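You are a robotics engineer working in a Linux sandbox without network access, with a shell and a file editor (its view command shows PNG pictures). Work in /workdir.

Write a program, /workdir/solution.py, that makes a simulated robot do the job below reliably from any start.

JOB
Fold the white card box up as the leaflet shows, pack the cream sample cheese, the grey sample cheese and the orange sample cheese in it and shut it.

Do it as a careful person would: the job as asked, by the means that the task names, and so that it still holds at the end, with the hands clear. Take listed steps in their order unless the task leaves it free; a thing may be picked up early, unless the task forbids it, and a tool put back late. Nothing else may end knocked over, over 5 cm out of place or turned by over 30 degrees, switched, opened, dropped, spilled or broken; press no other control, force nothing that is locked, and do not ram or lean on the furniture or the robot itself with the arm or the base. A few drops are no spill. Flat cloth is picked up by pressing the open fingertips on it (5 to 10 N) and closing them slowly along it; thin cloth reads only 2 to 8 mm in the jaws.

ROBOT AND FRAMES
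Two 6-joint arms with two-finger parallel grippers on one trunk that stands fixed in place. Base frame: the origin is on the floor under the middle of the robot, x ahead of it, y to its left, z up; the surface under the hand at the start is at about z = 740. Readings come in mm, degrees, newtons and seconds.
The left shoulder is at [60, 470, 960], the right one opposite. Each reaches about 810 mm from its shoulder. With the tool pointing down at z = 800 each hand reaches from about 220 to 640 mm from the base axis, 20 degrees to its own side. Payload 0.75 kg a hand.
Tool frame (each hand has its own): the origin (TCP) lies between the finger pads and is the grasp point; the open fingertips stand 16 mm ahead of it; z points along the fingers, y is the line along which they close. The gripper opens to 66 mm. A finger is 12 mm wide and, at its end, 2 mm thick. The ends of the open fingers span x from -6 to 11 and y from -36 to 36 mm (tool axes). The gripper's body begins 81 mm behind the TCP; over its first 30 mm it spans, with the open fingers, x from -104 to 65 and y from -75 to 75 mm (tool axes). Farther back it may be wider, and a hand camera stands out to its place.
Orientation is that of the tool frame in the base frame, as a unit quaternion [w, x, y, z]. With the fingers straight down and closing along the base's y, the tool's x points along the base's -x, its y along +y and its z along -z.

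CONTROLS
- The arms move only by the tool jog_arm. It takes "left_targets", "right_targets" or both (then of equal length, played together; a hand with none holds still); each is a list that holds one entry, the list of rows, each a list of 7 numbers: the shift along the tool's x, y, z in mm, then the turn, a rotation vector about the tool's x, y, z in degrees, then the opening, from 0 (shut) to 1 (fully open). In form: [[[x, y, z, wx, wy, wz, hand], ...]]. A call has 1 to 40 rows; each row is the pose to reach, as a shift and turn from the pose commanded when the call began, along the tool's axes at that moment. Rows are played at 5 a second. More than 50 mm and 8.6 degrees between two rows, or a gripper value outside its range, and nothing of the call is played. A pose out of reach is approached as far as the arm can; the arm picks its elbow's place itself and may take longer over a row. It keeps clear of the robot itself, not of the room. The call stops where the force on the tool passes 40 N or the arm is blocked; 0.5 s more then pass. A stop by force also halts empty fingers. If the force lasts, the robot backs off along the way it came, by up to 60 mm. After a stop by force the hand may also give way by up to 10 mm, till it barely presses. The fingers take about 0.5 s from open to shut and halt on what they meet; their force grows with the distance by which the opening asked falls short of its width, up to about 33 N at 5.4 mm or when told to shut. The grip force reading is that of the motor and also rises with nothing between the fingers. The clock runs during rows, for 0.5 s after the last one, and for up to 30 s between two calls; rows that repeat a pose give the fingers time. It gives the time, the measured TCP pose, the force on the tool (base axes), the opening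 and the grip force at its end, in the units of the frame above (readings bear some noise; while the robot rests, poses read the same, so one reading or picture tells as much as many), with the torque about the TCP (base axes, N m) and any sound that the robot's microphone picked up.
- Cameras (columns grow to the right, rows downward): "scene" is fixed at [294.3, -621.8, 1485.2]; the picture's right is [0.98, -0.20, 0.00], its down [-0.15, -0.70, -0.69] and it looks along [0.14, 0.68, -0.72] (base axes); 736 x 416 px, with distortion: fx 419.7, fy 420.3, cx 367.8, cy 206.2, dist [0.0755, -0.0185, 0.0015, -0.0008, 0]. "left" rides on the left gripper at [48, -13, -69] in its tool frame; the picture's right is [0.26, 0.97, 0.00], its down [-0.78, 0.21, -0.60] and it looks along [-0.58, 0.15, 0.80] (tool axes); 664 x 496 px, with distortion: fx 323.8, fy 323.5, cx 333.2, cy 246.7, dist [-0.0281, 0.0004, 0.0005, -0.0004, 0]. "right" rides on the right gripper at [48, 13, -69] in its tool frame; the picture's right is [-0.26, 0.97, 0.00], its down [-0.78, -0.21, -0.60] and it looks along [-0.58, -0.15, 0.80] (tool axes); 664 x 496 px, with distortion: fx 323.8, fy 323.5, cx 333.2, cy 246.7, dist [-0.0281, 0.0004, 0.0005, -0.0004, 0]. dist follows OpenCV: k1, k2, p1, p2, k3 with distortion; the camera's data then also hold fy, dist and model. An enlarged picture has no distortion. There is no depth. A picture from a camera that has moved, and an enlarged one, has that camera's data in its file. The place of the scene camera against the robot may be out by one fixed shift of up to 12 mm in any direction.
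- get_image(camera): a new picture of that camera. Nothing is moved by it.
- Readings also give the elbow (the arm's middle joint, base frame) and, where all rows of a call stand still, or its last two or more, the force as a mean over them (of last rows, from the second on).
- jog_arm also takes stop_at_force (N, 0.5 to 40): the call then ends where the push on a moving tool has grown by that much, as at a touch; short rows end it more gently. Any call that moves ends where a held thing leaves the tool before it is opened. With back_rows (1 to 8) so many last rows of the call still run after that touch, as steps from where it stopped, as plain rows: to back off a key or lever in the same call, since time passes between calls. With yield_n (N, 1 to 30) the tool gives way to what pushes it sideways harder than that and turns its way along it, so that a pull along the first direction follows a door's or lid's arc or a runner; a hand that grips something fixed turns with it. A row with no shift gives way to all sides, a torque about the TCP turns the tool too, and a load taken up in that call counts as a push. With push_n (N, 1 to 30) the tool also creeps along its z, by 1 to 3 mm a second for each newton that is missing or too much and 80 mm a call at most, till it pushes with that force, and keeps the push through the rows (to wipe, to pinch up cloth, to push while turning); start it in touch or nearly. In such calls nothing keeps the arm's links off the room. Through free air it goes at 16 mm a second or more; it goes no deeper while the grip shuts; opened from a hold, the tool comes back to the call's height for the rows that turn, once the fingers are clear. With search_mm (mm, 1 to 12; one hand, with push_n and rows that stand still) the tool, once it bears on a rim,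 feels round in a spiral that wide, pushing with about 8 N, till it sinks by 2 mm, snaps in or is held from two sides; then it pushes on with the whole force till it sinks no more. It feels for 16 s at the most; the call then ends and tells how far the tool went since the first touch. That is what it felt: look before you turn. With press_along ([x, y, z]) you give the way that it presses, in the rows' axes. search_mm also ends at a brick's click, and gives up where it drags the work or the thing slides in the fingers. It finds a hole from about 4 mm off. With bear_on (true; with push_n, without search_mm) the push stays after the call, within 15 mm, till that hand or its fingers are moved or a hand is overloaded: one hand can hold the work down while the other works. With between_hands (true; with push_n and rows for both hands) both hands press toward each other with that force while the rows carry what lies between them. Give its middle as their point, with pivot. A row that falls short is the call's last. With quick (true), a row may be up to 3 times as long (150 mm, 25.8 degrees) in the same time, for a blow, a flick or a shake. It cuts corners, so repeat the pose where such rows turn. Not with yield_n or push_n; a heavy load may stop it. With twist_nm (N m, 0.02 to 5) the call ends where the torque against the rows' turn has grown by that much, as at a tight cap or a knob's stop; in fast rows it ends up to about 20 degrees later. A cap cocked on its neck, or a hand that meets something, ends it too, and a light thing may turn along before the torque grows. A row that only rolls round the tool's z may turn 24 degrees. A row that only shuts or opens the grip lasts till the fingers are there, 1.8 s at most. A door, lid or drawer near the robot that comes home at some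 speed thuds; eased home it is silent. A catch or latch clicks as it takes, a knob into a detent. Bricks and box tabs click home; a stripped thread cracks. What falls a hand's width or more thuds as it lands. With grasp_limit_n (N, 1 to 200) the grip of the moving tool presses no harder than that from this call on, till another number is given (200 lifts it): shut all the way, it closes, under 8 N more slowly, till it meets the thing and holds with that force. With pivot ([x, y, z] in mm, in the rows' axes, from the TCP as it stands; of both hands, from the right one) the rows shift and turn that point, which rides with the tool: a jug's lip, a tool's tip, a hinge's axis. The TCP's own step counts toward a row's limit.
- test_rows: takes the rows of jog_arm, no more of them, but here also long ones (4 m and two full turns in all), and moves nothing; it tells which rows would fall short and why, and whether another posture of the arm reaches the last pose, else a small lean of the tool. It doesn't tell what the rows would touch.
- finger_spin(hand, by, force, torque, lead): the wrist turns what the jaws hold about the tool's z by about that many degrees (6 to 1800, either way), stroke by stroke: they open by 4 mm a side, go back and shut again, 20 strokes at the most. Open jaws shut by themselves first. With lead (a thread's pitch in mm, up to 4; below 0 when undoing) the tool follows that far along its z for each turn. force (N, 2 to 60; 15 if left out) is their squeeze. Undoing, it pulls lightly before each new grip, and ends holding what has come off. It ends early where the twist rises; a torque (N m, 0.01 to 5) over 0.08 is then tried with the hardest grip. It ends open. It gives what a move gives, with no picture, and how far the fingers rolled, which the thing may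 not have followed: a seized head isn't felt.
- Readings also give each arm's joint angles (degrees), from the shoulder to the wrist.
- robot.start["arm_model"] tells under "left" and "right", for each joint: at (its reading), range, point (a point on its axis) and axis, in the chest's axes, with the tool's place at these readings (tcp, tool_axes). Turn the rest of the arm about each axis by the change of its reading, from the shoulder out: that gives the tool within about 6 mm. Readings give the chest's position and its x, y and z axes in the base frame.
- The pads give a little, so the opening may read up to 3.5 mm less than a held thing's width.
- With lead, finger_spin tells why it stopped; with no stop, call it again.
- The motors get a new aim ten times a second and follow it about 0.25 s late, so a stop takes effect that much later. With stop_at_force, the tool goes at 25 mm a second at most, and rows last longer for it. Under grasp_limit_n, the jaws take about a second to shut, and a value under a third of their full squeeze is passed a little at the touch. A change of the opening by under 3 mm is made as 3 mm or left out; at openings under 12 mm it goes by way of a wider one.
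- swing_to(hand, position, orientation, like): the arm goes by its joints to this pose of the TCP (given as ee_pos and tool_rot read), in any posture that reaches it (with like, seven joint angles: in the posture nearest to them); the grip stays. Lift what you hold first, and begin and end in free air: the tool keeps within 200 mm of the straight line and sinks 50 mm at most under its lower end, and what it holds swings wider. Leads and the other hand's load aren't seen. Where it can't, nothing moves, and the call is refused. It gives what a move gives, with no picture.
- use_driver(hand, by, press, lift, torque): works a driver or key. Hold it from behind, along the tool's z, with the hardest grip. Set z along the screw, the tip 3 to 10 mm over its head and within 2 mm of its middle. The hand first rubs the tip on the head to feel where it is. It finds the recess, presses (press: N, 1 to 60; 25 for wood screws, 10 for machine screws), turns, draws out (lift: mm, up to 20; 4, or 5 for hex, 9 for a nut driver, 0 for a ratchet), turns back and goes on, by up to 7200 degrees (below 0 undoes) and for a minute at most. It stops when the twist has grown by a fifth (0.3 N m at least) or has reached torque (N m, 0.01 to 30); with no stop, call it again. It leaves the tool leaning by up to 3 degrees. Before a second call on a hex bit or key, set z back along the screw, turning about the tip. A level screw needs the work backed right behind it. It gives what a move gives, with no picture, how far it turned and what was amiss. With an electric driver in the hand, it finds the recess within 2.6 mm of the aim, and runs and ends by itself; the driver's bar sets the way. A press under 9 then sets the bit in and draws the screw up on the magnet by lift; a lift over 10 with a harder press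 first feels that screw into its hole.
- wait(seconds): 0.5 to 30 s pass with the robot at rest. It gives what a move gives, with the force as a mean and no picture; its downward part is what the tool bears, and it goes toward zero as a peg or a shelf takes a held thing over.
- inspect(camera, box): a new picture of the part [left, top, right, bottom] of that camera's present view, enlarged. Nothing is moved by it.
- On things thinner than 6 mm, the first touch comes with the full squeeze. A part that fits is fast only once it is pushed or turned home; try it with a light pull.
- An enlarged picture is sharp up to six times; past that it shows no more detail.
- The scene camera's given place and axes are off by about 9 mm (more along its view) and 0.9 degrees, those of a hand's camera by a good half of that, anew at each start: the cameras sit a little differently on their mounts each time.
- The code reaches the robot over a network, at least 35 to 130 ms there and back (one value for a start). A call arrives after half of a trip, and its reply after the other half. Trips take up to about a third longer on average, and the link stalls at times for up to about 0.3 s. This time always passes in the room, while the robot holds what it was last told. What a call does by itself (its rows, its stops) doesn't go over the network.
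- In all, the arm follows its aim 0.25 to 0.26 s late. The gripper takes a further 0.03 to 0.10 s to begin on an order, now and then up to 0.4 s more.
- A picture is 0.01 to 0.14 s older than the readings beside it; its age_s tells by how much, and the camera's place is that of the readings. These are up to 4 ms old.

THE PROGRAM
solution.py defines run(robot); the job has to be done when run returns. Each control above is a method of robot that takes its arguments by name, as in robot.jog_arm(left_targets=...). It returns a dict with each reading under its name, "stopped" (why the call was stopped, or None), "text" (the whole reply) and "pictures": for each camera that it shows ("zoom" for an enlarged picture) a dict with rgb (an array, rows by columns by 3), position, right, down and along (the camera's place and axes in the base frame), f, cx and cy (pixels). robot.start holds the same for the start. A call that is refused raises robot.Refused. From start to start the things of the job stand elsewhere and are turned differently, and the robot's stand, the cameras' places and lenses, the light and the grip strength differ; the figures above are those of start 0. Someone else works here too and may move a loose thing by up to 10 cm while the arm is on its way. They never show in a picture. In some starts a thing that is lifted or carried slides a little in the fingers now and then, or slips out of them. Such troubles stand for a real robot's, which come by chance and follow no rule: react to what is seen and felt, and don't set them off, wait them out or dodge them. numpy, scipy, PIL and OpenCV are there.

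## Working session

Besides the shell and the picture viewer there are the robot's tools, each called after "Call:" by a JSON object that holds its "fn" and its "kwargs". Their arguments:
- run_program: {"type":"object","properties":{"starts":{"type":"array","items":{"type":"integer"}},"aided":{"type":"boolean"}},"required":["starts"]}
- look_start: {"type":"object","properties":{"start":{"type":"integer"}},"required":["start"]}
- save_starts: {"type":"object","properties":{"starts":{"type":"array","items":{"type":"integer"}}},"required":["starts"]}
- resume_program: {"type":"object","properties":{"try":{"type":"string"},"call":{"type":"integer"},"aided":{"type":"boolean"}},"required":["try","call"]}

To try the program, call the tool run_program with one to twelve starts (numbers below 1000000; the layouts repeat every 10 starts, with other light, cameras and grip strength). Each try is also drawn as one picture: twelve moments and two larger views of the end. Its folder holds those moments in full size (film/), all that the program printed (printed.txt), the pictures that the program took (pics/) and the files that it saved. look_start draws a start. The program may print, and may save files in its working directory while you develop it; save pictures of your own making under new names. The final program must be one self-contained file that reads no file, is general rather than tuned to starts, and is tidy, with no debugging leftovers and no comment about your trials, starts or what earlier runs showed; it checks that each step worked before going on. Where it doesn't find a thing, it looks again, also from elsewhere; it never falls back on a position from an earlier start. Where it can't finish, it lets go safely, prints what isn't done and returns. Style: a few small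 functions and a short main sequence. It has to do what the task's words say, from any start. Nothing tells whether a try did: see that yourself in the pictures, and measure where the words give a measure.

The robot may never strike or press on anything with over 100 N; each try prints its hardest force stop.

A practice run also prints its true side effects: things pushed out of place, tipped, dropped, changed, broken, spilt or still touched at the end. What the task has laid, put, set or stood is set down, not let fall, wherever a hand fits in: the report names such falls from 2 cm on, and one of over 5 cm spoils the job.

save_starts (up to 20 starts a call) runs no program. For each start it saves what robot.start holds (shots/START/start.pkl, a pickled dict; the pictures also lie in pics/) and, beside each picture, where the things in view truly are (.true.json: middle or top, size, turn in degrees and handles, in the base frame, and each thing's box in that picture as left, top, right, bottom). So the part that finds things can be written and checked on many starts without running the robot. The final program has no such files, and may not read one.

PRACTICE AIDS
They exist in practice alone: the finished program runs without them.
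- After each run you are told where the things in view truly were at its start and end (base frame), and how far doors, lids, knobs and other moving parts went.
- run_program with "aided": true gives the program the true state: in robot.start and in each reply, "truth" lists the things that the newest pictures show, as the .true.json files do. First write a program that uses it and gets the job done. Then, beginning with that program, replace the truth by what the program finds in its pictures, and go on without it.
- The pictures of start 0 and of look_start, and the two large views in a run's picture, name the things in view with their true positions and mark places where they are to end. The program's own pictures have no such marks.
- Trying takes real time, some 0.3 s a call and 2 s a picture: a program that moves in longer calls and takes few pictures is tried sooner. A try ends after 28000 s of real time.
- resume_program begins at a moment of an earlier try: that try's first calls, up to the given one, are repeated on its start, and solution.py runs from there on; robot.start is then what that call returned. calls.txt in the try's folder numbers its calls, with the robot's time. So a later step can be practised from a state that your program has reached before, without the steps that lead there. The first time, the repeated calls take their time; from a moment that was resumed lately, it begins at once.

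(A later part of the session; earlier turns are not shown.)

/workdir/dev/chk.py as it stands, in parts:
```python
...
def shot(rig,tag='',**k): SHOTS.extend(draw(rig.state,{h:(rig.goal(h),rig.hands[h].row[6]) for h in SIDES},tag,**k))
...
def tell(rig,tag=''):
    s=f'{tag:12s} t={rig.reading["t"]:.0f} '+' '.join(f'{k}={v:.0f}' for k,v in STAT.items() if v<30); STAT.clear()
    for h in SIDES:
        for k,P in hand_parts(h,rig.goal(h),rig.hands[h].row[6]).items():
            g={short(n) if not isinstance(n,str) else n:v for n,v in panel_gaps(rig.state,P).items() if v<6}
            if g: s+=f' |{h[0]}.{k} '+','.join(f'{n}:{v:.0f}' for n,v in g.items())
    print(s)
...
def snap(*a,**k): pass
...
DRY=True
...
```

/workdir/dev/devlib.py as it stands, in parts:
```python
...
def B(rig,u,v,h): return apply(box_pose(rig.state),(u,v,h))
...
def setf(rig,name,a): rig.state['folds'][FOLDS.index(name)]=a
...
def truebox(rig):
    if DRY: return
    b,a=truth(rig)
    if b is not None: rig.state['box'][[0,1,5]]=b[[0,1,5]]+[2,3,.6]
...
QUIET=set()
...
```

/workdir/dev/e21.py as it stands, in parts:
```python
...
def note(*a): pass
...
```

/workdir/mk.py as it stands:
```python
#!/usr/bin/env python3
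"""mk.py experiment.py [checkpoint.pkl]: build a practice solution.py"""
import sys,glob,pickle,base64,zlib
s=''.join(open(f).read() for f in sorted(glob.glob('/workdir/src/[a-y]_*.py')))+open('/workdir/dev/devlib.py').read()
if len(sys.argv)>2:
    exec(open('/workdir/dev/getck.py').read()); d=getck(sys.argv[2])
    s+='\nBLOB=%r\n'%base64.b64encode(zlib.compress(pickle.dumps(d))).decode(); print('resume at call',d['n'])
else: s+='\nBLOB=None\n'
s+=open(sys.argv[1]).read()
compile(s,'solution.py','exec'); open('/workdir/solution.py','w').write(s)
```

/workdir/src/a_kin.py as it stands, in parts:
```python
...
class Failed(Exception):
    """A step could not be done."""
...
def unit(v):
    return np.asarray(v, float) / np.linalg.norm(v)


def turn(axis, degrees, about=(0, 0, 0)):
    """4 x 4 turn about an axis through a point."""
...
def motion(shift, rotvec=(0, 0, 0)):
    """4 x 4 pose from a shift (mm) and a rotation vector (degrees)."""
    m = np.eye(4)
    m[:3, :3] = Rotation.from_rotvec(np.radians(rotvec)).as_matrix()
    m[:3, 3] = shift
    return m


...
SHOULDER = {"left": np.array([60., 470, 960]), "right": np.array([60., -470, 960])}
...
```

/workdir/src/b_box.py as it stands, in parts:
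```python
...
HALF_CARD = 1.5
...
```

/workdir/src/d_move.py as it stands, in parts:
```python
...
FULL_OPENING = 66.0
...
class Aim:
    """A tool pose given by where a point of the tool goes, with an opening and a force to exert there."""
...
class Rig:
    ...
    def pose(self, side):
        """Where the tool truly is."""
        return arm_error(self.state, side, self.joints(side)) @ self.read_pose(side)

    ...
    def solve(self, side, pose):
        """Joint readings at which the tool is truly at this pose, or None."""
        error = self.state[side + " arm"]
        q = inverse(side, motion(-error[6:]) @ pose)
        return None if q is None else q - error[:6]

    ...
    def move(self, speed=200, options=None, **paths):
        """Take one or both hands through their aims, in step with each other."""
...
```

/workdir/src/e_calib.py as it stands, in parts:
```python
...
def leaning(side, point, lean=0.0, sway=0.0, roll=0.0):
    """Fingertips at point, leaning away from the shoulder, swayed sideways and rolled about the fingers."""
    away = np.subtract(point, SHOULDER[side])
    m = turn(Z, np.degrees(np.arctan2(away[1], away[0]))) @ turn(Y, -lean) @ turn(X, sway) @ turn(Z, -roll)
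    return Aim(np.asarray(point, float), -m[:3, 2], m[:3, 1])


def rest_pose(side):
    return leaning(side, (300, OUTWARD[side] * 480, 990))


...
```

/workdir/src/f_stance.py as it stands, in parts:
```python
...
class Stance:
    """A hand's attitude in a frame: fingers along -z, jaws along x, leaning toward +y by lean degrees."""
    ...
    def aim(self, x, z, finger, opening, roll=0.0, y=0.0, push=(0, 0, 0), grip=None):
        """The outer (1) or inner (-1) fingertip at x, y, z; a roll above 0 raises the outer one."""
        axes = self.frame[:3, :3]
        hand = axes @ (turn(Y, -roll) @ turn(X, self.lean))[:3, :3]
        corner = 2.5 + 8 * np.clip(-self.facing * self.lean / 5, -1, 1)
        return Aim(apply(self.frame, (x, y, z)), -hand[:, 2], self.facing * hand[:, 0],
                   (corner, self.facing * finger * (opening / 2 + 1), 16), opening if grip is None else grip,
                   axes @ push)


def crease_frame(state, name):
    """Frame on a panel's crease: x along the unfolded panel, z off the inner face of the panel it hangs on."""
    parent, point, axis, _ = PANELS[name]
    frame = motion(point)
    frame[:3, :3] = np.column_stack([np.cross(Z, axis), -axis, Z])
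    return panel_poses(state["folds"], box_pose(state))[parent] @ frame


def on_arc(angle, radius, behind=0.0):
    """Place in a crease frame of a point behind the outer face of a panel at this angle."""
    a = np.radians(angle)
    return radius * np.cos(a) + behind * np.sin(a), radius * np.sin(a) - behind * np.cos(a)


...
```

Call:
{"fn": "resume_program", "kwargs": {"try": "050_start0", "call": 157, "aided": true}}

```text
start 0: the program ran to its end; ended at 504 s after 51 calls; force stops 0; side effects: none; picture: runs/051_start0/film.png
truly, at the start (base frame, mm): white card box middle [449.0, 17.0, 741.0], turned 172.0 degrees; cream sample cheese middle [337.0, 265.0, 759.0], turned 144.0 degrees; white card box inside top [448.0, 15.0, 743.0], turned 172.0 degrees; grey sample cheese middle [674.0, 209.0, 758.0], turned 148.0 degrees; orange sample cheese middle [491.0, 255.0, 757.0], turned -140.0 degrees; white card box right back ear middle [334.0, -74.0, 741.0], turned to 0.0 degrees (shut 90.0, open 0.0); white card box back wall middle [434.0, -89.0, 741.0], turned to -0.0 degrees (shut 90.0, open 0.0); white card box right side middle [348.0, 31.0, 741.0], turned to -0.0 degrees (shut 90.0, open 0.0); white card box right lid wing middle [330.0, -179.0, 741.0], turned to 0.0 degrees (shut 90.0, open 0.0); white card box lid middle [420.0, -189.0, 741.0], turned to 0.0 degrees (shut 90.0, open 0.0); white card box left back ear middle [534.0, -102.0, 741.0], turned to 0.0 degrees (shut 90.0, open 0.0); white card box inner wall middle [471.0, 177.0, 741.0], turned to 0.0 degrees (shut 90.0, open 0.0); white card box right front ear middle [363.0, 137.0, 741.0], turned to -0.0 degrees (shut 90.0, open 0.0); white card box left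 lid wing middle [510.0, -204.0, 741.0], turned to 0.0 degrees (shut 90.0, open 0.0); white card box wall top middle [467.0, 149.0, 741.0], turned to -0.0 degrees (shut 90.0, open 0.0); white card box left side middle [549.0, 3.0, 741.0], turned to -0.0 degrees (shut 90.0, open 0.0)
truly, at the end (base frame, mm): white card box middle [409.0, 37.0, 741.0], turned -178.0 degrees; cream sample cheese middle [337.0, 265.0, 759.0], turned 144.0 degrees; white card box inside top [409.0, 35.0, 743.0], turned -178.0 degrees; grey sample cheese middle [674.0, 209.0, 758.0], turned 148.0 degrees; orange sample cheese middle [491.0, 255.0, 757.0], turned -140.0 degrees; white card box lid flap middle [416.0, -218.0, 864.0], turned to 60.4 degrees (shut 90.0, open 0.0); white card box right lid wing middle [343.0, -148.0, 824.0], turned to 91.9 degrees (shut 90.0, open 0.0); white card box lid middle [415.0, -152.0, 806.0], turned to -1.3 degrees (shut 90.0, open 0.0); white card box left lid wing middle [485.0, -144.0, 824.0], turned to 93.5 degrees (shut 90.0, open 0.0); white card box wall top middle [407.0, 116.0, 790.0], turned to 91.3 degrees (shut 90.0, open 0.0); white card box right front ear middle [360.0, 114.0, 766.0], turned to 89.6 degrees (shut 90.0, open 0.0); white card box front wall middle [407.0, 119.0, 766.0], turned to 89.4 degrees (shut 90.0, open 0.0)
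truly, parts that move: white card box right back ear turns from 90 (shut) to 0 (open) degrees: 0 at the start, 0 to 90.4 on the way, 90.1 at the end; white card box back wall turns from 90 (shut) to 0 (open) degrees: -0 at the start, -1.1 to 85.5 on the way, 31.5 at the end; white card box right side turns from 90 (shut) to 0 (open) degrees: -0 at the start, -0 to 90 on the way, 89.9 at the end; white card box right lid wing turns from 90 (shut) to 0 (open) degrees: 0 at the start, 0 to 159.2 on the way, 91.9 at the end; white card box lid turns from 90 (shut) to 0 (open) degrees: 0 at the start, -1.3 to 13.3 on the way, -1.3 at the end; white card box left back ear turns from 90 (shut) to 0 (open) degrees: 0 at the start, 0 to 90.3 on the way, 90 at the end; white card box inner wall turns from 90 (shut) to 0 (open) degrees: 0 at the start, 0 to 88 on the way, 87.8 at the end; white card box right front ear turns from 90 (shut) to 0 (open) degrees: -0 at the start, -0 to 89.6 on the way, 89.6 at the end
[160] held t=395 box [403  39 742   0   4] be-=90 be+=90 s-=90 s+=89 inner=88 rim=91 front=89 |l e[1 0 0] F[ 4 -4 15] w6 |r e[0 0 3] F[ 8  4 -3] w8
  [165] rolled w=27.6 F=0.0 [-16.8   2.8] [ 8.9 12.7] [406.  39.   2.] w+=8 be-=90 be+=90 s-=90 s+=89 inner=88 rim=91 front=89
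  [170] rolled w=32.8 F=9.0 [-5.9  6.6] [24.4 19.1] [409.  38.   0.] w+=37 be-=90 be+=90 s-=90 s+=89 inner=88 rim=91 front=89
[174]   top t=420 box [411  37 742   0  -1] w+=160 |l e[-5 -2  0] F[-8  8 18] w6 |r e[-6  0  1] F[3 2 7] w13
[175]   dwelt t=425 box [411  37 742   0  -1] w+=162 |r e[-7  0  0] F[3 0 6] w13
[176] up t=427 box [411  37 742   0  -1] w+=94 |r e[-1 -1 -3] F[-15  -5   1] w26
  [181] rolled w=51.7 F=11.9 [-13.2   2.6] [34.6 22.5] [411.  37.  -1.] w-=36 be-=90 be+=90 w+=94 s-=90 s+=89 inner=88 rim=91 front=89
[185]   top t=444 box [408  40 742   0   2] w-=158 |l e[-2  0  0] F[ 2  3 18] w5 |r e[6 0 2] F[-4 -4  8] w12
[186]   dwelt t=448 box [408  40 742   0   2]  |r e[6 0 1] F[-4 -3  6] w13
[187] up t=450 box [408  40 742   0   2] w-=92 |r e[ 2 -2  5] F[ 6  7 -3] w26
  [192] rolled w=52.4 F=11.6 [-13.3   2.5] [35.4 21.9] [408.  40.   2.] flap=35 be-=90 be+=90 w-=92 w+=94 s-=90 s+=89 inner=88 rim=91 front=89
[196]   top t=468 box [408  40 742   0   2] flap=121 |r e[-3 14  8] F[-5 -7  0] w27
[197] flap t=470 box [408  40 742   0   2] flap=60 |l e[-1 -1  0] F[ 0  6 20] w6 |r e[ 1 -1  1] F[ 7  4 -4] w25
[202]   on flap t=480 box [409  38 741   0   2] flap=63 |r e[ 1 -3 -2] F[-8 -3  1] w66
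[203]   up t=484 box [409  38 741   0   2] flap=86 back=83 lid=13
[205] back t=498 box [409  38 741   0   2] flap=60 back=32 lid=-1 |l e[-1 -2  0] F[-2  2 17] w7
[208]  t=504 box [409  37 741   0   2]
```

View /workdir/runs/051_start0/film.png

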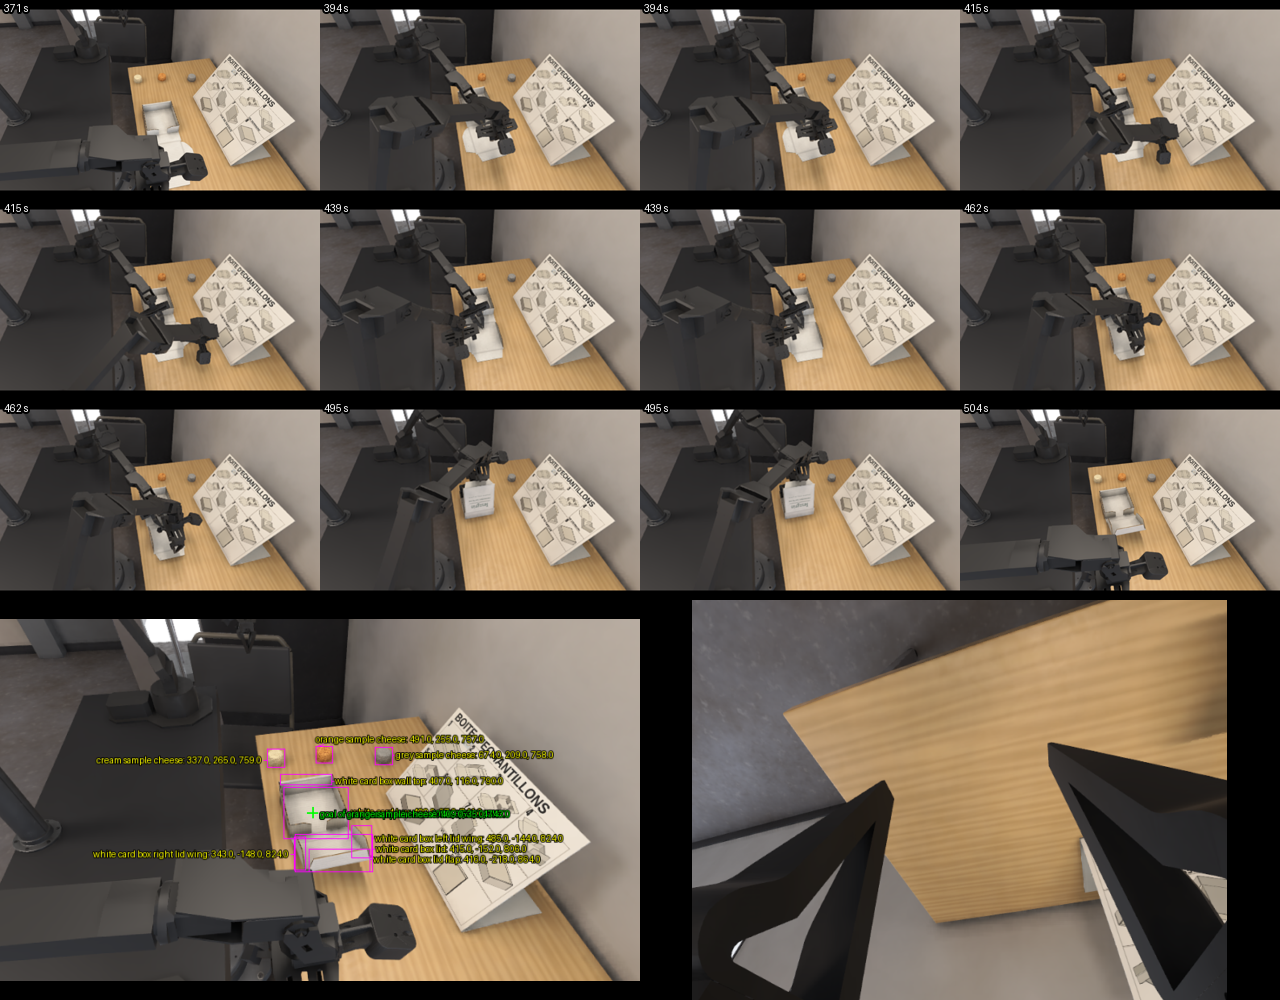

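```bash
cd /workdir; cat dev/body.py; cat dev/load.py; cat dev/getck.py; cat > src/g_pack.py <<'E'


# ---------------------------------------------------------------- packing the cheeses

CHEESE_RADIUS = 26.0
CHEESE_GRIP = 4.0
PLACES = ((31, -28), (-31, -28), (0, 26))


def at_cheese(point, lean, height=0.0, opening=None):
    """The left hand round a cheese that stands at this point, or so high over it."""
    axes = leaning("left", point, lean).pose[:3, :3]
    return Aim(point + (24 + height) * Z, axes[:, 2], axes[:, 1], (2, 0, 0), opening)


def least_lean(rig, point):
    """How far the left hand has to lean to reach a cheese."""
    outward = 12 * unit((point - SHOULDER["left"]) * (1, 1, 0))
    for lean in range(8, 53, 2):
        if all(rig.solve("left", at_cheese(point + outward, lean, height).pose) is not None for height in (0, 70)):
            return lean
    raise Failed("a cheese is out of reach")


def carry_cheese(rig, start, end, lean, end_lean):
    rig.move(options={"grasp_limit_n": CHEESE_GRIP}, left=[at_cheese(start, lean, 50, FULL_OPENING)])
    rig.move(80, left=[at_cheese(start, lean)] * 2 + [at_cheese(start, lean, 0, 0)] * 8); note(rig, "gripped")
    rig.move(120, left=[at_cheese(start, lean, 66), at_cheese(end, end_lean, 63)]); note(rig, "over")
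    rig.move(60, left=[at_cheese(end, end_lean, height) for height in (8, 2, -1)]); note(rig, "down"); shot(rig)
    rig.move(80, left=[at_cheese(end, end_lean, -1, 61)] * 3 + [at_cheese(end, end_lean, 70, 61)])
E
cat > dev/e29.py <<'E'
def main(rig):
    truebox(rig); setf(rig,'back',32)
    for c,pl in zip(((337,265),(674,209),(491,255)),PLACES):
        p=np.array([*c,740.]); e=B(rig,*pl,1.5); L=least_lean(rig,p); L2=max(min(L,24),least_lean(rig,e)); L=max(L,L2); print('lean',L,L2,'to',e)
        carry_cheese(rig,p,e,L,L2); tell(rig,'packed')
    rig.move(left=[rest_pose('left')]); snap(rig,190,(0,-70,40)); tell(rig)
E
python3 dev/chk.py dev/e29.py 51:208
```

```text
from scipy.spatial import cKDTree
def _box(lo,hi,st=7):
    g=np.stack(np.meshgrid(*[np.linspace(a,b,max(2,int((b-a)/st)+2)) for a,b in zip(lo,hi)]),-1).reshape(-1,3)
    return g[((g==lo)|(g==hi)).any(1)]
_BODY=np.vstack([_box((-20,-75,-100),(20,75,-68)),_box((-38,-22,-130),(20,22,-80)),_box((-62,-10,-125),(-38,10,-105)),
  apply(motion((-88,0,-110),(0,27,0)),_box((-23,-25,-14),(23,25,14))),_box((20,-22,-92),(60,22,-68)),_box((-30,-28,-225),(25,28,-130),10)])
def finger_pts(opening,s):
    P=[]
    for d in list(np.arange(0,20,1.5))+list(np.arange(20,75,3)):
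        yi=opening/2+.3+d*.085; yo=opening/2+2+min(d,50)*.40+max(0,min(d,70)-50)*.2; hw=5.3+min(d,62)*.38; c=3-3*d/70
        ring=_box((c-hw,yi,0),(c+hw,yo,0),3)[:,:2]; ring=np.unique(ring,axis=0)
        ring=ring[(abs(abs(ring[:,0]-c)-hw)<1e-6)|(abs(ring[:,1]-yi)<1e-6)|(abs(ring[:,1]-yo)<1e-6)]
        P+=[(x,s*y,16-d) for x,y in ring]
    return np.vstack([np.array(P),_box((-20,opening/2+6,-70),(20,opening/2+26,-56))*[1,s,1]])
_FC={}
def fingers(opening):
    k=round(opening)
    if k not in _FC: _FC[k]=[finger_pts(k,s) for s in (1,-1)]
    return _FC[k]
def arm_pts(side,q):
    q=q*JOINT_SIGN[side]; e=motion(SHOULDER[side])@turn(Z,q[0])@turn(Y,q[1])@motion(UPPER_ARM)@turn(Y,q[2]-90)
    return np.vstack([apply(e,_FA),apply(e@turn(X,q[3]),_FB)])
_FA=_box((-25,-40,-25),(200,40,25),15); _FB=_box((200,-35,-22),(320,35,22),12)
def hand_parts(side,pose,opening):
    q=inverse(side,pose); f=fingers(opening)
    return {'f+':apply(pose,f[0]),'f-':apply(pose,f[1]),'body':apply(pose,_BODY),'arm':arm_pts(side,q) if q is not None else apply(pose,_BODY[:1])}
def gap(A,B_): return cKDTree(np.vstack(list(A.values()))).query(np.vstack(list(B_.values())))[0].min()
def stand_gap(A):
    P=np.vstack(list(A.values())); return np.hypot(np.maximum(P[:,0]-185,0),np.maximum(P[:,2]-815,0)).min()
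import glob,pickle,json,sys,os
exec(''.join(open(f).read() for f in sorted(glob.glob('/workdir/src/[a-y]_*.py')))+open('/workdir/dev/devlib.py').read())
def grid(ims,cols,path='/workdir/v/a.png',size=None):
    if size: ims=[cv2.resize(i,size,interpolation=cv2.INTER_AREA) for i in ims]
    h=max(i.shape[0] for i in ims); w=max(i.shape[1] for i in ims)
    ims=[cv2.copyMakeBorder(i,0,h-i.shape[0],0,w-i.shape[1],0) for i in ims]; ims+=[0*ims[0]]*(-len(ims)%cols)
    cv2.imwrite(path,np.vstack([np.hstack(ims[i:i+cols]) for i in range(0,len(ims),cols)]))
def lastrun(): return sorted(glob.glob('/workdir/runs/*'),key=lambda s:int(s.split('/')[-1].split('_')[0]))[-1]
def zooms(n=3,cols=3,size=(520,400),pat='*zoom*'): grid([cv2.imread(f) for f in sorted(glob.glob(lastrun()+f'/pics/{pat}.png'))][-n:],cols,size=size)
import pickle,glob
def getck(spec):
    """'runs/x/ck.pkl' or 'RUN:CALL'"""
    if spec.endswith('.pkl'): d=pickle.load(open(spec,'rb'))
    else:
        r,n=spec.split(':'); f=open(glob.glob(f'/workdir/runs/{int(r):03d}_*')[0]+'/log.pkl','rb'); L={}
        try:
            while 1: k,v=pickle.load(f); L[k]=v
        except EOFError: pass
        n=int(n); d=pickle.loads(L[max(k for k in L if k<=n)]); d['n']=n
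        if n not in L and max(L)>n: d['state']=pickle.loads(L[min(k for k in L if k>n)])['state']
    d['scene0'].pop('rgb',None); return d
lean 8 8 to [443.24  14.44 743.  ]
  gripped    t=509 lq4=24
  over       t=513 lq4=28
  down       t=515 
packed       t=517 
lean 28 24 to [381.3   11.62 743.  ]
  gripped    t=523 lq1=27
  over       t=527 lq1=29
  down       t=529 lq4=28 |l.f+ floor:6 |l.f- floor:6,s-:5
packed       t=531 lq4=28
lean 8 8 to [409.82  66.97 743.  ]
  gripped    t=536 
  over       t=539 
  down       t=541 
packed       t=543 
             t=546 
```

```bash
cd /workdir; sed -i 's/zip(((337,265),(674,209),(491,255)),PLACES)/zip(((337,265),(674,209),(491,255)),np.array(PLACES)[[1,0,2]])/' dev/e29.py; dev/ck dev/e29.py 51:208; ./mk.py dev/e29.py 51:208
```

```text
  gripped    t=509 lq4=24
  over       t=513 lq4=28
  gripped    t=522 lq1=27
  over       t=526 lq1=29
resume at call 208
```

Call:
{"fn": "resume_program", "kwargs": {"try": "051_start0", "call": 208, "aided": true}}

```text
start 0: the program ran to its end; ended at 553 s after 17 calls; force stops 0; side effects: none; picture: runs/052_start0/film.png
truly, at the start (base frame, mm): white card box middle [449.0, 17.0, 741.0], turned 172.0 degrees; cream sample cheese middle [337.0, 265.0, 759.0], turned 144.0 degrees; white card box inside top [448.0, 15.0, 743.0], turned 172.0 degrees; grey sample cheese middle [674.0, 209.0, 758.0], turned 148.0 degrees; orange sample cheese middle [491.0, 255.0, 757.0], turned -140.0 degrees; white card box right back ear middle [334.0, -74.0, 741.0], turned to 0.0 degrees (shut 90.0, open 0.0); white card box back wall middle [434.0, -89.0, 741.0], turned to -0.0 degrees (shut 90.0, open 0.0); white card box right side middle [348.0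, 31.0, 741.0], turned to -0.0 degrees (shut 90.0, open 0.0); white card box right lid wing middle [330.0, -179.0, 741.0], turned to 0.0 degrees (shut 90.0, open 0.0); white card box lid middle [420.0, -189.0, 741.0], turned to 0.0 degrees (shut 90.0, open 0.0); white card box left back ear middle [534.0, -102.0, 741.0], turned to 0.0 degrees (shut 90.0, open 0.0); white card box inner wall middle [471.0, 177.0, 741.0], turned to 0.0 degrees (shut 90.0, open 0.0); white card box right front ear middle [363.0, 137.0, 741.0], turned to -0.0 degrees (shut 90.0, open 0.0); white card box left lid wing middle [510.0, -204.0, 741.0], turned to 0.0 degrees (shut 90.0, open 0.0); white card box wall top middle [467.0, 149.0, 741.0], turned to -0.0 degrees (shut 90.0, open 0.0); white card box left side middle [549.0, 3.0, 741.0], turned to -0.0 degrees (shut 90.0, open 0.0)
truly, at the end (base frame, mm): white card box middle [405.0, 39.0, 741.0], turned -178.0 degrees; cream sample cheese middle [364.0, 7.0, 762.0], turned 126.0 degrees; white card box inside top [405.0, 37.0, 743.0], turned -178.0 degrees; grey sample cheese middle [441.0, 10.0, 761.0], turned 122.0 degrees; orange sample cheese middle [406.0, 65.0, 760.0], turned -162.0 degrees; white card box lid flap middle [412.0, -215.0, 867.0], turned to 60.3 degrees (shut 90.0, open 0.0); white card box right lid wing middle [339.0, -145.0, 825.0], turned to 91.8 degrees (shut 90.0, open 0.0); white card box lid middle [410.0, -150.0, 808.0], turned to -1.6 degrees (shut 90.0, open 0.0); white card box left lid wing middle [481.0, -141.0, 825.0], turned to 93.4 degrees (shut 90.0, open 0.0); white card box wall top middle [403.0, 117.0, 790.0], turned to 91.3 degrees (shut 90.0, open 0.0); white card box right front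 ear middle [355.0, 116.0, 766.0], turned to 89.6 degrees (shut 90.0, open 0.0); white card box front wall middle [403.0, 120.0, 766.0], turned to 89.4 degrees (shut 90.0, open 0.0)
truly, parts that move: white card box right back ear turns from 90 (shut) to 0 (open) degrees: 0 at the start, 0 to 90.4 on the way, 90.1 at the end; white card box back wall turns from 90 (shut) to 0 (open) degrees: -0 at the start, -1.1 to 85.5 on the way, 32.7 at the end; white card box right side turns from 90 (shut) to 0 (open) degrees: -0 at the start, -0 to 90 on the way, 89.4 at the end; white card box right lid wing turns from 90 (shut) to 0 (open) degrees: 0 at the start, 0 to 159.2 on the way, 91.8 at the end; white card box lid turns from 90 (shut) to 0 (open) degrees: 0 at the start, -1.6 to 13.3 on the way, -1.6 at the end; white card box left back ear turns from 90 (shut) to 0 (open) degrees: 0 at the start, 0 to 90.3 on the way, 89.9 at the end; white card box inner wall turns from 90 (shut) to 0 (open) degrees: 0 at the start, 0 to 88 on the way, 87.8 at the end; white card box right front ear turns from 90 (shut) to 0 (open) degrees: -0 at the start, -0 to 89.6 on the way, 89.6 at the end
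lean 8 8 to [381.3   10.62 743.  ]
[210]   gripped t=511 box [409  37 741   0   2] fe-=90 front=89 rim=91 inner=88 fe+=90 s-=90 s+=89 be-=90 flap=60 be+=90 back=32 |l e[-2  2 -2] F[0 1 3] w51
[211]   over t=515 box [409  37 741   0   2] w-=92 |l e[-3  1 -3] F[-10  13   0] w51
[212]   down t=517 box [401  37 741   0   1] lid=-2 |l e[-2  0  0] F[-2  3  7] w51
[213] packed t=520 box [396  36 741   0   2]  |l e[-2  0 -3] F[-1  0 -6] w61
lean 28 24 to [443.24  13.44 743.  ]
[215]   gripped t=526 box [396  36 741   0   2]  |l e[ 2  7 -4] F[-2  1  4] w51
[216]   over t=530 box [396  36 741   0   2] w+=93 |l e[-3  2 -5] F[ 0  0 -5] w51
[217]   down t=532 box [401  37 741   0   1]  |l e[-2 -1 -2] F[-1  0  5] w51
[218] packed t=535 box [405  38 741   0   1]  |l e[-3 -2 -2] F[ 0  0 -6] w61
lean 8 8 to [409.82  65.97 743.  ]
[220]   gripped t=542 box [405  38 741   0   1]  |l e[ 0  3 -4] F[-1  0  3] w51
[221]   over t=545 box [405  38 741   0   1]  |l e[-1  1 -4] F[-10  11   1] w51
[222]   down t=547 box [405  38 741   0   1]  |l e[-1  1 -2] F[1 0 5] w51
[223] packed t=550 box [405  39 741   0   2]  |l e[-1  0 -2] F[ 1  1 -6] w61
[225]  t=553 box [405  39 741   0   2]
```

```bash
cd /workdir; cat > src/g_pack.py <<'E'


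# ---------------------------------------------------------------- packing the cheeses

CHEESE_RADIUS = 26.0
CHEESE_GRIP = 4.0
PLACES = ((-31, -28, 0), (31, -28, 0), (0, 26, -85))  # x, y and the hand's heading in the box frame


class Stand:
    """Where a cheese stands, and from which heading the left hand takes it there."""

    def __init__(self, point, heading=None):
        away = point - SHOULDER["left"]
        self.point, self.heading = point, np.degrees(np.arctan2(away[1], away[0])) if heading is None else heading

    def aim(self, lean, height=0.0, opening=None):
        axes = (turn(Z, self.heading) @ turn(Y, -lean))[:3, :3]
        return Aim(self.point + (20 + height) * Z, -axes[:, 2], axes[:, 1], (2.5, 0, 9), opening)

    def least_lean(self, rig):
        spare = motion(10 * unit((self.point - SHOULDER["left"]) * (1, 1, 0)))
        for lean in range(6, 53, 2):
            if all(rig.solve("left", spare @ self.aim(lean, height).pose) is not None for height in (0, 70)):
                return lean
        raise Failed("a cheese is out of reach")


def carry_cheese(rig, start, end):
    lean = max(start.least_lean(rig), end.least_lean(rig) - 4)
    end_lean = max(end.least_lean(rig), lean - 6); print("lean", lean, end_lean, end.point)
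    rig.move(options={"grasp_limit_n": CHEESE_GRIP}, left=[start.aim(lean, 45, FULL_OPENING)])
    rig.move(80, left=[start.aim(lean)] * 2 + [start.aim(lean, 0, 0)] * 8); note(rig, "gripped")
    rig.move(120, left=[start.aim(lean, 66), end.aim(end_lean, 63)]); note(rig, "over")
    rig.move(60, left=[end.aim(end_lean, height) for height in (8, 2, 0)]); note(rig, "down"); shot(rig)
    rig.move(80, left=[end.aim(end_lean, 0, 58)] * 3); note(rig, "open")
    rig.move(80, left=[end.aim(end_lean, 70, 58)])
E
cat > dev/e29.py <<'E'
def main(rig):
    truebox(rig); setf(rig,'back',32)
    if not DRY: QUIET.update(('over','open'))
    for c,pl in zip(((337,265),(674,209),(491,255)),PLACES):
        carry_cheese(rig,Stand(np.array([*c,740.])),Stand(B(rig,*pl[:2],1.5),rig.state['box'][5]+pl[2])); tell(rig,'packed'); truebox(rig)
    rig.move(left=[rest_pose('left')]); snap(rig,190,(0,-70,40)); tell(rig)
E
python3 dev/chk.py dev/e29.py 51:208
```

```text
lean 6 6 [381.3   11.62 743.  ]
  gripped    t=509 lq4=28
  over       t=512 
  down       t=514 
  open       t=516  |l.f- be-:3
packed       t=517 
lean 26 20 [443.24  14.44 743.  ]
  gripped    t=523 lq1=27
  over       t=526 lq1=29
  down       t=528 
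  open       t=530  |l.f- be+:6
packed       t=531 
lean 6 6 [409.82  66.97 743.  ]
  gripped    t=536 
  over       t=539 
  down       t=541 
  open       t=543 
packed       t=544 
             t=548 
```

```bash
cd /workdir; ./mk.py dev/e29.py 51:208
```

```text
resume at call 208
```

Call:
{"fn": "resume_program", "kwargs": {"try": "051_start0", "call": 208, "aided": true}}

```text
start 0: the program ran to its end; ended at 554 s after 20 calls; force stops 0; side effects: none; picture: runs/053_start0/film.png
truly, at the start (base frame, mm): white card box middle [449.0, 17.0, 741.0], turned 172.0 degrees; cream sample cheese middle [337.0, 265.0, 759.0], turned 144.0 degrees; white card box inside top [448.0, 15.0, 743.0], turned 172.0 degrees; grey sample cheese middle [674.0, 209.0, 758.0], turned 148.0 degrees; orange sample cheese middle [491.0, 255.0, 757.0], turned -140.0 degrees; white card box right back ear middle [334.0, -74.0, 741.0], turned to 0.0 degrees (shut 90.0, open 0.0); white card box back wall middle [434.0, -89.0, 741.0], turned to -0.0 degrees (shut 90.0, open 0.0); white card box right side middle [348.0, 31.0, 741.0], turned to -0.0 degrees (shut 90.0, open 0.0); white card box right lid wing middle [330.0, -179.0, 741.0], turned to 0.0 degrees (shut 90.0, open 0.0); white card box lid middle [420.0, -189.0, 741.0], turned to 0.0 degrees (shut 90.0, open 0.0); white card box left back ear middle [534.0, -102.0, 741.0], turned to 0.0 degrees (shut 90.0, open 0.0); white card box inner wall middle [471.0, 177.0, 741.0], turned to 0.0 degrees (shut 90.0, open 0.0); white card box right front ear middle [363.0, 137.0, 741.0], turned to -0.0 degrees (shut 90.0, open 0.0); white card box left lid wing middle [510.0, -204.0, 741.0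], turned to 0.0 degrees (shut 90.0, open 0.0); white card box wall top middle [467.0, 149.0, 741.0], turned to -0.0 degrees (shut 90.0, open 0.0); white card box left side middle [549.0, 3.0, 741.0], turned to -0.0 degrees (shut 90.0, open 0.0)
truly, at the end (base frame, mm): white card box middle [409.0, 37.0, 741.0], turned -178.0 degrees; cream sample cheese middle [375.0, 9.0, 762.0], turned -176.0 degrees; white card box inside top [409.0, 35.0, 743.0], turned -178.0 degrees; grey sample cheese middle [439.0, 9.0, 761.0], turned 173.0 degrees; orange sample cheese middle [405.0, 64.0, 760.0], turned 164.0 degrees; white card box lid flap middle [416.0, -218.0, 864.0], turned to 60.4 degrees (shut 90.0, open 0.0); white card box right lid wing middle [343.0, -148.0, 824.0], turned to 91.9 degrees (shut 90.0, open 0.0); white card box lid middle [415.0, -152.0, 806.0], turned to -1.3 degrees (shut 90.0, open 0.0); white card box left lid wing middle [485.0, -144.0, 824.0], turned to 93.5 degrees (shut 90.0, open 0.0); white card box wall top middle [407.0, 116.0, 790.0], turned to 91.3 degrees (shut 90.0, open 0.0); white card box right front ear middle [360.0, 114.0, 766.0], turned to 89.6 degrees (shut 90.0, open 0.0); white card box front wall middle [407.0, 119.0, 766.0], turned to 89.4 degrees (shut 90.0, open 0.0)
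truly, parts that move: white card box right back ear turns from 90 (shut) to 0 (open) degrees: 0 at the start, 0 to 90.1 on the way, 90.1 at the end; white card box back wall turns from 90 (shut) to 0 (open) degrees: -0 at the start, -0 to 31.5 on the way, 31.5 at the end; white card box right side turns from 90 (shut) to 0 (open) degrees: -0 at the start, -0 to 89.9 on the way, 89.9 at the end; white card box right lid wing turns from 90 (shut) to 0 (open) degrees: 0 at the start, 0 to 91.9 on the way, 91.9 at the end; white card box lid turns from 90 (shut) to 0 (open) degrees: 0 at the start, -1.3 to 0 on the way, -1.3 at the end; white card box left back ear turns from 90 (shut) to 0 (open) degrees: 0 at the start, 0 to 90 on the way, 90 at the end; white card box inner wall turns from 90 (shut) to 0 (open) degrees: 0 at the start, 0 to 87.8 on the way, 87.8 at the end; white card box right front ear turns from 90 (shut) to 0 (open) degrees: -0 at the start, -0 to 89.6 on the way, 89.6 at the end
lean 6 6 [381.3   10.62 743.  ]
[210]   gripped t=511 box [409  37 741   0   2] fe-=90 front=89 rim=91 inner=88 fe+=90 s-=90 s+=89 be-=90 be+=90 flap=60 back=32 |l e[ 0  0 -2] F[ 2 -1  5] w50
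[212]   down t=516 box [409  37 741   0   2]  |l e[-1  0 -1] F[-1  2  7] w50
[214] packed t=520 box [409  37 741   0   2] w-=92 |l e[-1 -2 -3] F[ 1 -1 -6] w58
lean 26 20 [443.24  13.44 743.  ]
[216]   gripped t=527 box [409  37 741   0   2]  |l e[-1  4 -8] F[-8  4  4] w51
[218]   down t=532 box [409  37 741   0   2]  |l e[-3 -2 -5] F[ 2 -2  3] w51
[220] packed t=536 box [409  37 741   0   2] w+=94 |l e[-4 -1 -3] F[ 0  0 -6] w58
lean 6 6 [409.82  65.97 743.  ]
[222]   gripped t=542 box [409  37 741   0   2]  |l e[ 0  2 -3] F[0 0 5] w50
[224]   down t=547 box [409  37 741   0   2]  |l e[-2  0 -2] F[-3  3  6] w50
[226] packed t=551 box [409  37 741   0   2]  |l e[-1 -1 -2] F[ 0  0 -6] w58
[228]  t=554 box [409  37 741   0   2]
```

```bash
cd /workdir; python3 - <<'E'
s=open('src/f_stance.py').read()
s=s.replace('''                   axes @ push)

''','''                   axes @ push)

    def span(self, inner, outer, push=(0, 0)):
        """Both fingertips at given x, z."""
        x, z = np.subtract(outer, inner)
        return self.aim(*inner, -1, np.hypot(x, z) - 2, np.degrees(np.arctan2(z, x)), 0, (push[0], 0, push[1]))

''',1)
open('src/f_stance.py','w').write(s)
E
cat > src/h_shut.py <<'E'


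# ---------------------------------------------------------------- shutting the lid

def on_lid(angle, radius):
    """Place in the back crease's frame of a fingertip on the lid, which has turned so far in all."""
    return np.add(on_arc(min(angle, 90), 49), on_arc(angle, radius, HALF_CARD + 1))


def lower_lid(rig, back, front):
    """Push the lid over from behind, while the left hand keeps the box from sliding."""
    def stop(clear=0.0, height=36.0, push=0.0):
        return front.aim(2.5 + clear, height + 8, -1, 8, -52, 0, (-push, 0, 0))

    rig.move(options={"grasp_limit_n": 200}, left=[stop(40, 120), stop(14)],
             right=[back.aim(x, z, -1, 8, -70) for x, z in ((240, 170), (230, 75), (160, 65))]); note(rig, "ready")
    pushes, stops = [], []
    for angle, radius, roll, opening, force in ((32, 135, -70, 8, 0), (50, 115, -66, 8, 0.6), (70, 88, -60, 8, 1.4), (90, 62, -54, 20, 2.5),
                                                (105, 49, -48, 36, 4.5), (120, 49, -44, 50, 5), (135, 50, -40, 56, 5),
                                                (147, 51, -36, 57, 5), (156, 52, -34, 57, 5)):
        push = -force * np.sin(np.radians(angle)) - (angle > 110), 0, force * np.cos(np.radians(angle))
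        pushes.append(back.aim(*on_lid(angle, radius), -1, opening, roll, 0, push))
        stops.append(stop(push=max(-push[0] - 1, 0)))
    for i in ((0,4),(4,6),(6,7),(7,9)):
        rig.move(70, left=stops[slice(*i)], right=pushes[slice(*i)]); note(rig, "over")
    shot(rig)


def tuck_flap(rig, back, front):
    """With the right hand behind the box, fold the flap in with the left and draw it down behind the front wall."""
    def behind(angle, forward, down):
        return back.span(on_lid(angle, 52), (2.5, 39), (-forward, -down))

    def tucking(upper, short=0.0, push=0.0):
        return front.span(np.add(upper, (short, short / 3)), (2.5 + short, 40 + short / 3), (-push, 0))

    rig.move(80, left=[front.aim(40, 46, -1, 8, -52), tucking((-15, 84), 50), tucking((-15, 84), 26)], right=[behind(156, 0, 5)] * 3); note(rig, "before"); shot(rig)
    rig.move(30, left=[tucking((-15, 84), short, push) for short, push in ((18, 1), (9, 4), (0, 7), (0, 10))],
             right=[behind(156, forward, down) for forward, down in ((0, 4), (3, 3), (6, 2), (9, 2))]); note(rig, "tucked"); shot(rig)
    rig.move(30, left=[tucking((x, z), 0, 10) for x, z in ((-15, 74), (-14, 64), (-13, 55))],
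             right=[behind(angle, 9, down) for angle, down in ((160, 2), (164, 2), (168, 4))]); note(rig, "drawn"); shot(rig)
    rig.move(40, left=[tucking((-13, 55), short, push) for short, push in ((0, 8), (4, 3), (10, 0), (30, 0))],
             right=[behind(angle, forward, down) for angle, forward, down in ((169, 7, 8), (171, 3, 10), (175, 0, 12), (179, 0, 13))]); note(rig, "in")
E
cat > dev/e30.py <<'E'
def main(rig):
    truebox(rig); setf(rig,'back',32)
    back,front=Stance(crease_frame(rig.state,'back'),0,-1),Stance(crease_frame(rig.state,'front'),0,1)
    if DRY: setf(rig,'back',90); setf(rig,'lid',66)
    lower_lid(rig,back,front); snap(rig,150,(0,0,50))
    tuck_flap(rig,back,front); snap(rig,150,(0,0,50))
E
python3 dev/chk.py dev/e30.py 53:228
```

```text
  ready      t=558 rtable=20
  over       t=562  |l.f- front:0,rim:2
  over       t=563  |l.f- front:0,rim:2
  over       t=564  |l.f- front:0,rim:2
  over       t=565  |l.f- front:0,rim:2 |r.f+ lid:1 |r.f- back:0,lid:6
  before     t=567  |l.f- flap:-0 |r.f+ lid:1 |r.f- back:0,lid:6
  tucked     t=569 ltable=25 |l.f+ front:1 |l.f- flap:-1 |r.f+ lid:1 |r.f- back:0,lid:6
  drawn      t=571  |l.f+ front:1 |l.f- flap:-1 |r.f+ lid:-1 |r.f- back:0,lid:5
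  in         t=572  |r.f+ lid:-1 |r.f- back:0,lid:3
```

View /workdir/v/a.png

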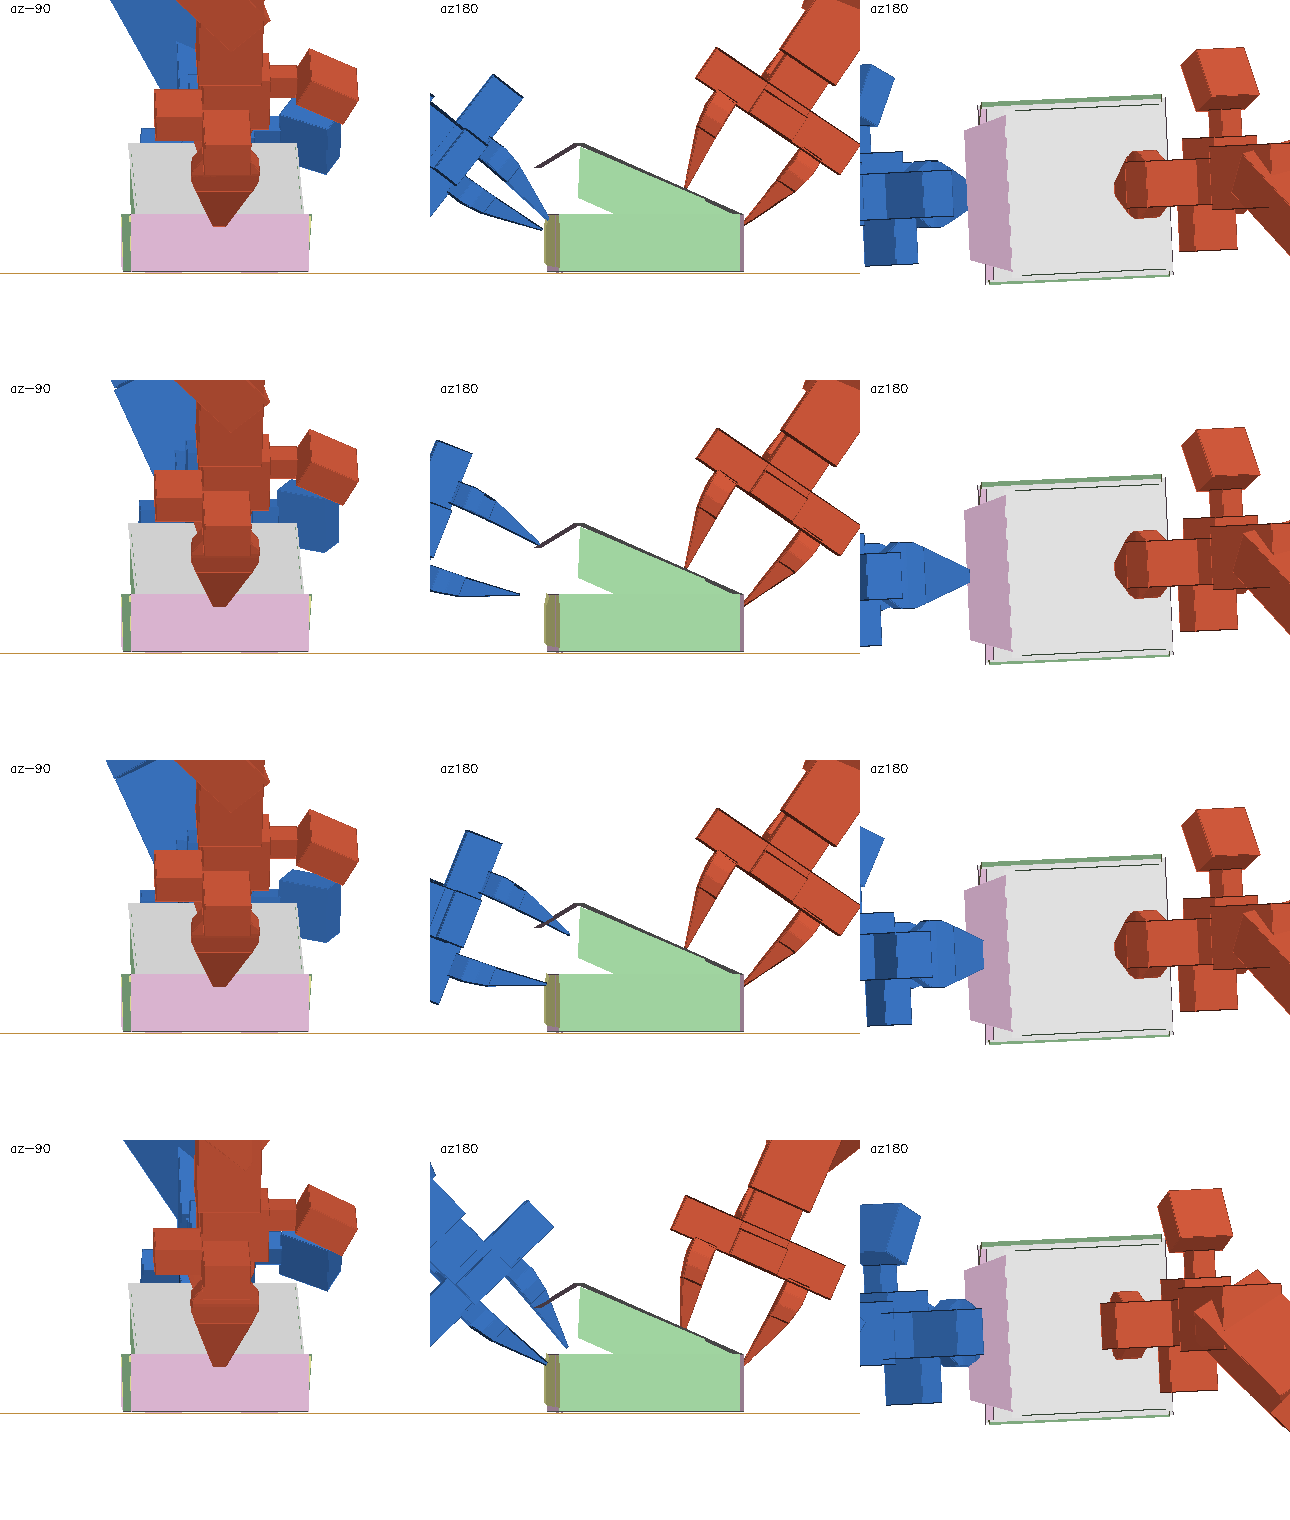

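```bash
cd /workdir; python3 - <<'E'
s=open('src/h_shut.py').read()
s=s.replace("np.add(upper, (short, short / 3)), (2.5 + short, 40 + short / 3)","np.add(upper, (short, min(short, 22))), (2.5 + short, 40 + min(short, 22) * 0.6)")
s=s.replace("height=36.0","height=33.0").replace("tucking((-15, 84), 26)]","tucking((-15, 84), 24)]")
open('src/h_shut.py','w').write(s)
E
python3 dev/chk.py dev/e30.py 53:228; ./mk.py dev/e30.py 53:228
```

```text
  ready      t=558 rtable=20
  over       t=562  |l.f- front:0,rim:4
  over       t=563  |l.f- front:0,rim:4
  over       t=564  |l.f- front:0,rim:4
  over       t=565  |l.f- front:0,rim:4 |r.f+ lid:1 |r.f- back:0,lid:6
  before     t=567  |r.f+ lid:1 |r.f- back:0,lid:6
  tucked     t=569 ltable=25 |l.f+ front:1 |l.f- flap:-1 |r.f+ lid:1 |r.f- back:0,lid:6
  drawn      t=571  |l.f+ front:1 |l.f- flap:-1 |r.f+ lid:-1 |r.f- back:0,lid:5
  in         t=573  |r.f+ lid:-1 |r.f- back:0,lid:3
resume at call 228
```

Call:
{"fn": "resume_program", "kwargs": {"try": "053_start0", "call": 228, "aided": true}}

```text
start 0: the program ran to its end; ended at 575 s after 11 calls; force stops 0; side effects: sample pack lid is still touched; sample pack flap is still touched; picture: runs/054_start0/film.png
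truly, at the start (base frame, mm): white card box middle [449.0, 17.0, 741.0], turned 172.0 degrees; cream sample cheese middle [337.0, 265.0, 759.0], turned 144.0 degrees; white card box inside top [448.0, 15.0, 743.0], turned 172.0 degrees; grey sample cheese middle [674.0, 209.0, 758.0], turned 148.0 degrees; orange sample cheese middle [491.0, 255.0, 757.0], turned -140.0 degrees; white card box right back ear middle [334.0, -74.0, 741.0], turned to 0.0 degrees (shut 90.0, open 0.0); white card box back wall middle [434.0, -89.0, 741.0], turned to -0.0 degrees (shut 90.0, open 0.0); white card box right side middle [348.0, 31.0, 741.0], turned to -0.0 degrees (shut 90.0, open 0.0); white card box right lid wing middle [330.0, -179.0, 741.0], turned to 0.0 degrees (shut 90.0, open 0.0); white card box lid middle [420.0, -189.0, 741.0], turned to 0.0 degrees (shut 90.0, open 0.0); white card box left back ear middle [534.0, -102.0, 741.0], turned to 0.0 degrees (shut 90.0, open 0.0); white card box inner wall middle [471.0, 177.0, 741.0], turned to 0.0 degrees (shut 90.0, open 0.0); white card box right front ear middle [363.0, 137.0, 741.0], turned to -0.0 degrees (shut 90.0, open 0.0); white card box left lid wing middle [510.0, -204.0, 741.0], turned to 0.0 degrees (shut 90.0, open 0.0); white card box wall top middle [467.0, 149.0, 741.0], turned to -0.0 degrees (shut 90.0, open 0.0); white card box left side middle [549.0, 3.0, 741.0], turned to -0.0 degrees (shut 90.0, open 0.0)
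truly, at the end (base frame, mm): white card box middle [415.0, 40.0, 741.0], turned -177.0 degrees; cream sample cheese middle [382.0, 11.0, 762.0], turned -175.0 degrees; grey sample cheese middle [446.0, 13.0, 761.0], turned 175.0 degrees; orange sample cheese middle [410.0, 67.0, 760.0], turned 165.0 degrees; white card box lid middle [416.0, 31.0, 809.0], turned to 78.5 degrees (shut 90.0, open 0.0); white card box back wall middle [420.0, -43.0, 766.0], turned to 87.5 degrees (shut 90.0, open 0.0); white card box left back ear middle [469.0, -36.0, 766.0], turned to 89.4 degrees (shut 90.0, open 0.0); white card box right back ear middle [370.0, -41.0, 766.0], turned to 89.4 degrees (shut 90.0, open 0.0); white card box left lid wing middle [486.0, 42.0, 791.0], turned to 92.6 degrees (shut 90.0, open 0.0); white card box right lid wing middle [344.0, 35.0, 791.0], turned to 91.1 degrees (shut 90.0, open 0.0); white card box left side middle [492.0, 44.0, 766.0], turned to 89.4 degrees (shut 90.0, open 0.0); white card box right side middle [339.0, 36.0, 766.0], turned to 89.9 degrees (shut 90.0, open 0.0); leaflet middle [735.0, -148.0, 873.0], turned -88.0 degrees
truly, parts that move: white card box right back ear turns from 90 (shut) to 0 (open) degrees: 0 at the start, 0 to 114.5 on the way, 89.4 at the end; white card box back wall turns from 90 (shut) to 0 (open) degrees: -0 at the start, -0 to 91.5 on the way, 87.5 at the end; white card box right side turns from 90 (shut) to 0 (open) degrees: -0 at the start, -0 to 89.9 on the way, 89.9 at the end; white card box right lid wing turns from 90 (shut) to 0 (open) degrees: 0 at the start, 0 to 91.9 on the way, 91.1 at the end; white card box lid turns from 90 (shut) to 0 (open) degrees: 0 at the start, -1.3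 to 78.5 on the way, 78.5 at the end; white card box left back ear turns from 90 (shut) to 0 (open) degrees: 0 at the start, 0 to 113.4 on the way, 89.4 at the end; white card box inner wall turns from 90 (shut) to 0 (open) degrees: 0 at the start, 0 to 88.3 on the way, 88.3 at the end; white card box right front ear turns from 90 (shut) to 0 (open) degrees: -0 at the start, -0 to 90.9 on the way, 89.6 at the end
[229]   ready t=558 box [409  37 741   0   2] rim=91 front=89 inner=88 flap=60 fe+=90 fe-=90 w+=94 w-=92 s+=89 s-=90 |l e[ 2  1 -1] F[-6  4  5] w9 |r e[0 1 0] F[-7 -2  6] w8
[230]   over t=562 box [409  36 741   0   2] lid=6 back=90 be-=90 be+=90 |l e[ 2  1 -2] F[-6  6  4] w9 |r e[-4  4  0] F[-8 -8  4] w20
[231]   over t=564 box [405  31 741   0   1] lid=43 |l e[-1 -5 -1] F[-5  6  4] w9 |r e[-9 10  0] F[-8 -9  5] w50
[232]   over t=565 box [407  33 741   0   2] lid=49 be-=96 be+=96 |l e[ 0 -3 -1] F[-6  7  6] w9 |r e[-6  7  4] F[-11 -15  13] w56
[233]   over t=566 box [411  36 741   0   3] lid=54 be-=110 be+=110 |l e[ 3  0 -1] F[-4  7  4] w9 |r e[ 0  2 13] F[-15 -19  21] w56
[235]   before t=568 box [413  40 741   0   3]  |l e[ 1  1 -3] F[-8  3  5] w54 |r e[ 1  5 13] F[ 0 -1 20] w55
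[236]   tucked t=570 box [414  40 741   0   3] be-=114 be+=113 |l e[1 3 3] F[-13  25  15] w46 |r e[ 3  5 14] F[  5 -12  18] w57
[237]   drawn t=572 box [416  40 741   0   2] lid=60 flap=73 |l e[ 4  4 -2] F[  0  15 -10] w19 |r e[ 5  6 17] F[-11 -26  18] w55
[238]   in t=574 box [415  40 741   0   3] flap=-6 lid=78 back=88 be+=89 be-=89 |l e[ 0 -3  2] F[10 -8 -9] w27 |r e[ 5  4 13] F[-6 -6 21] w53
```

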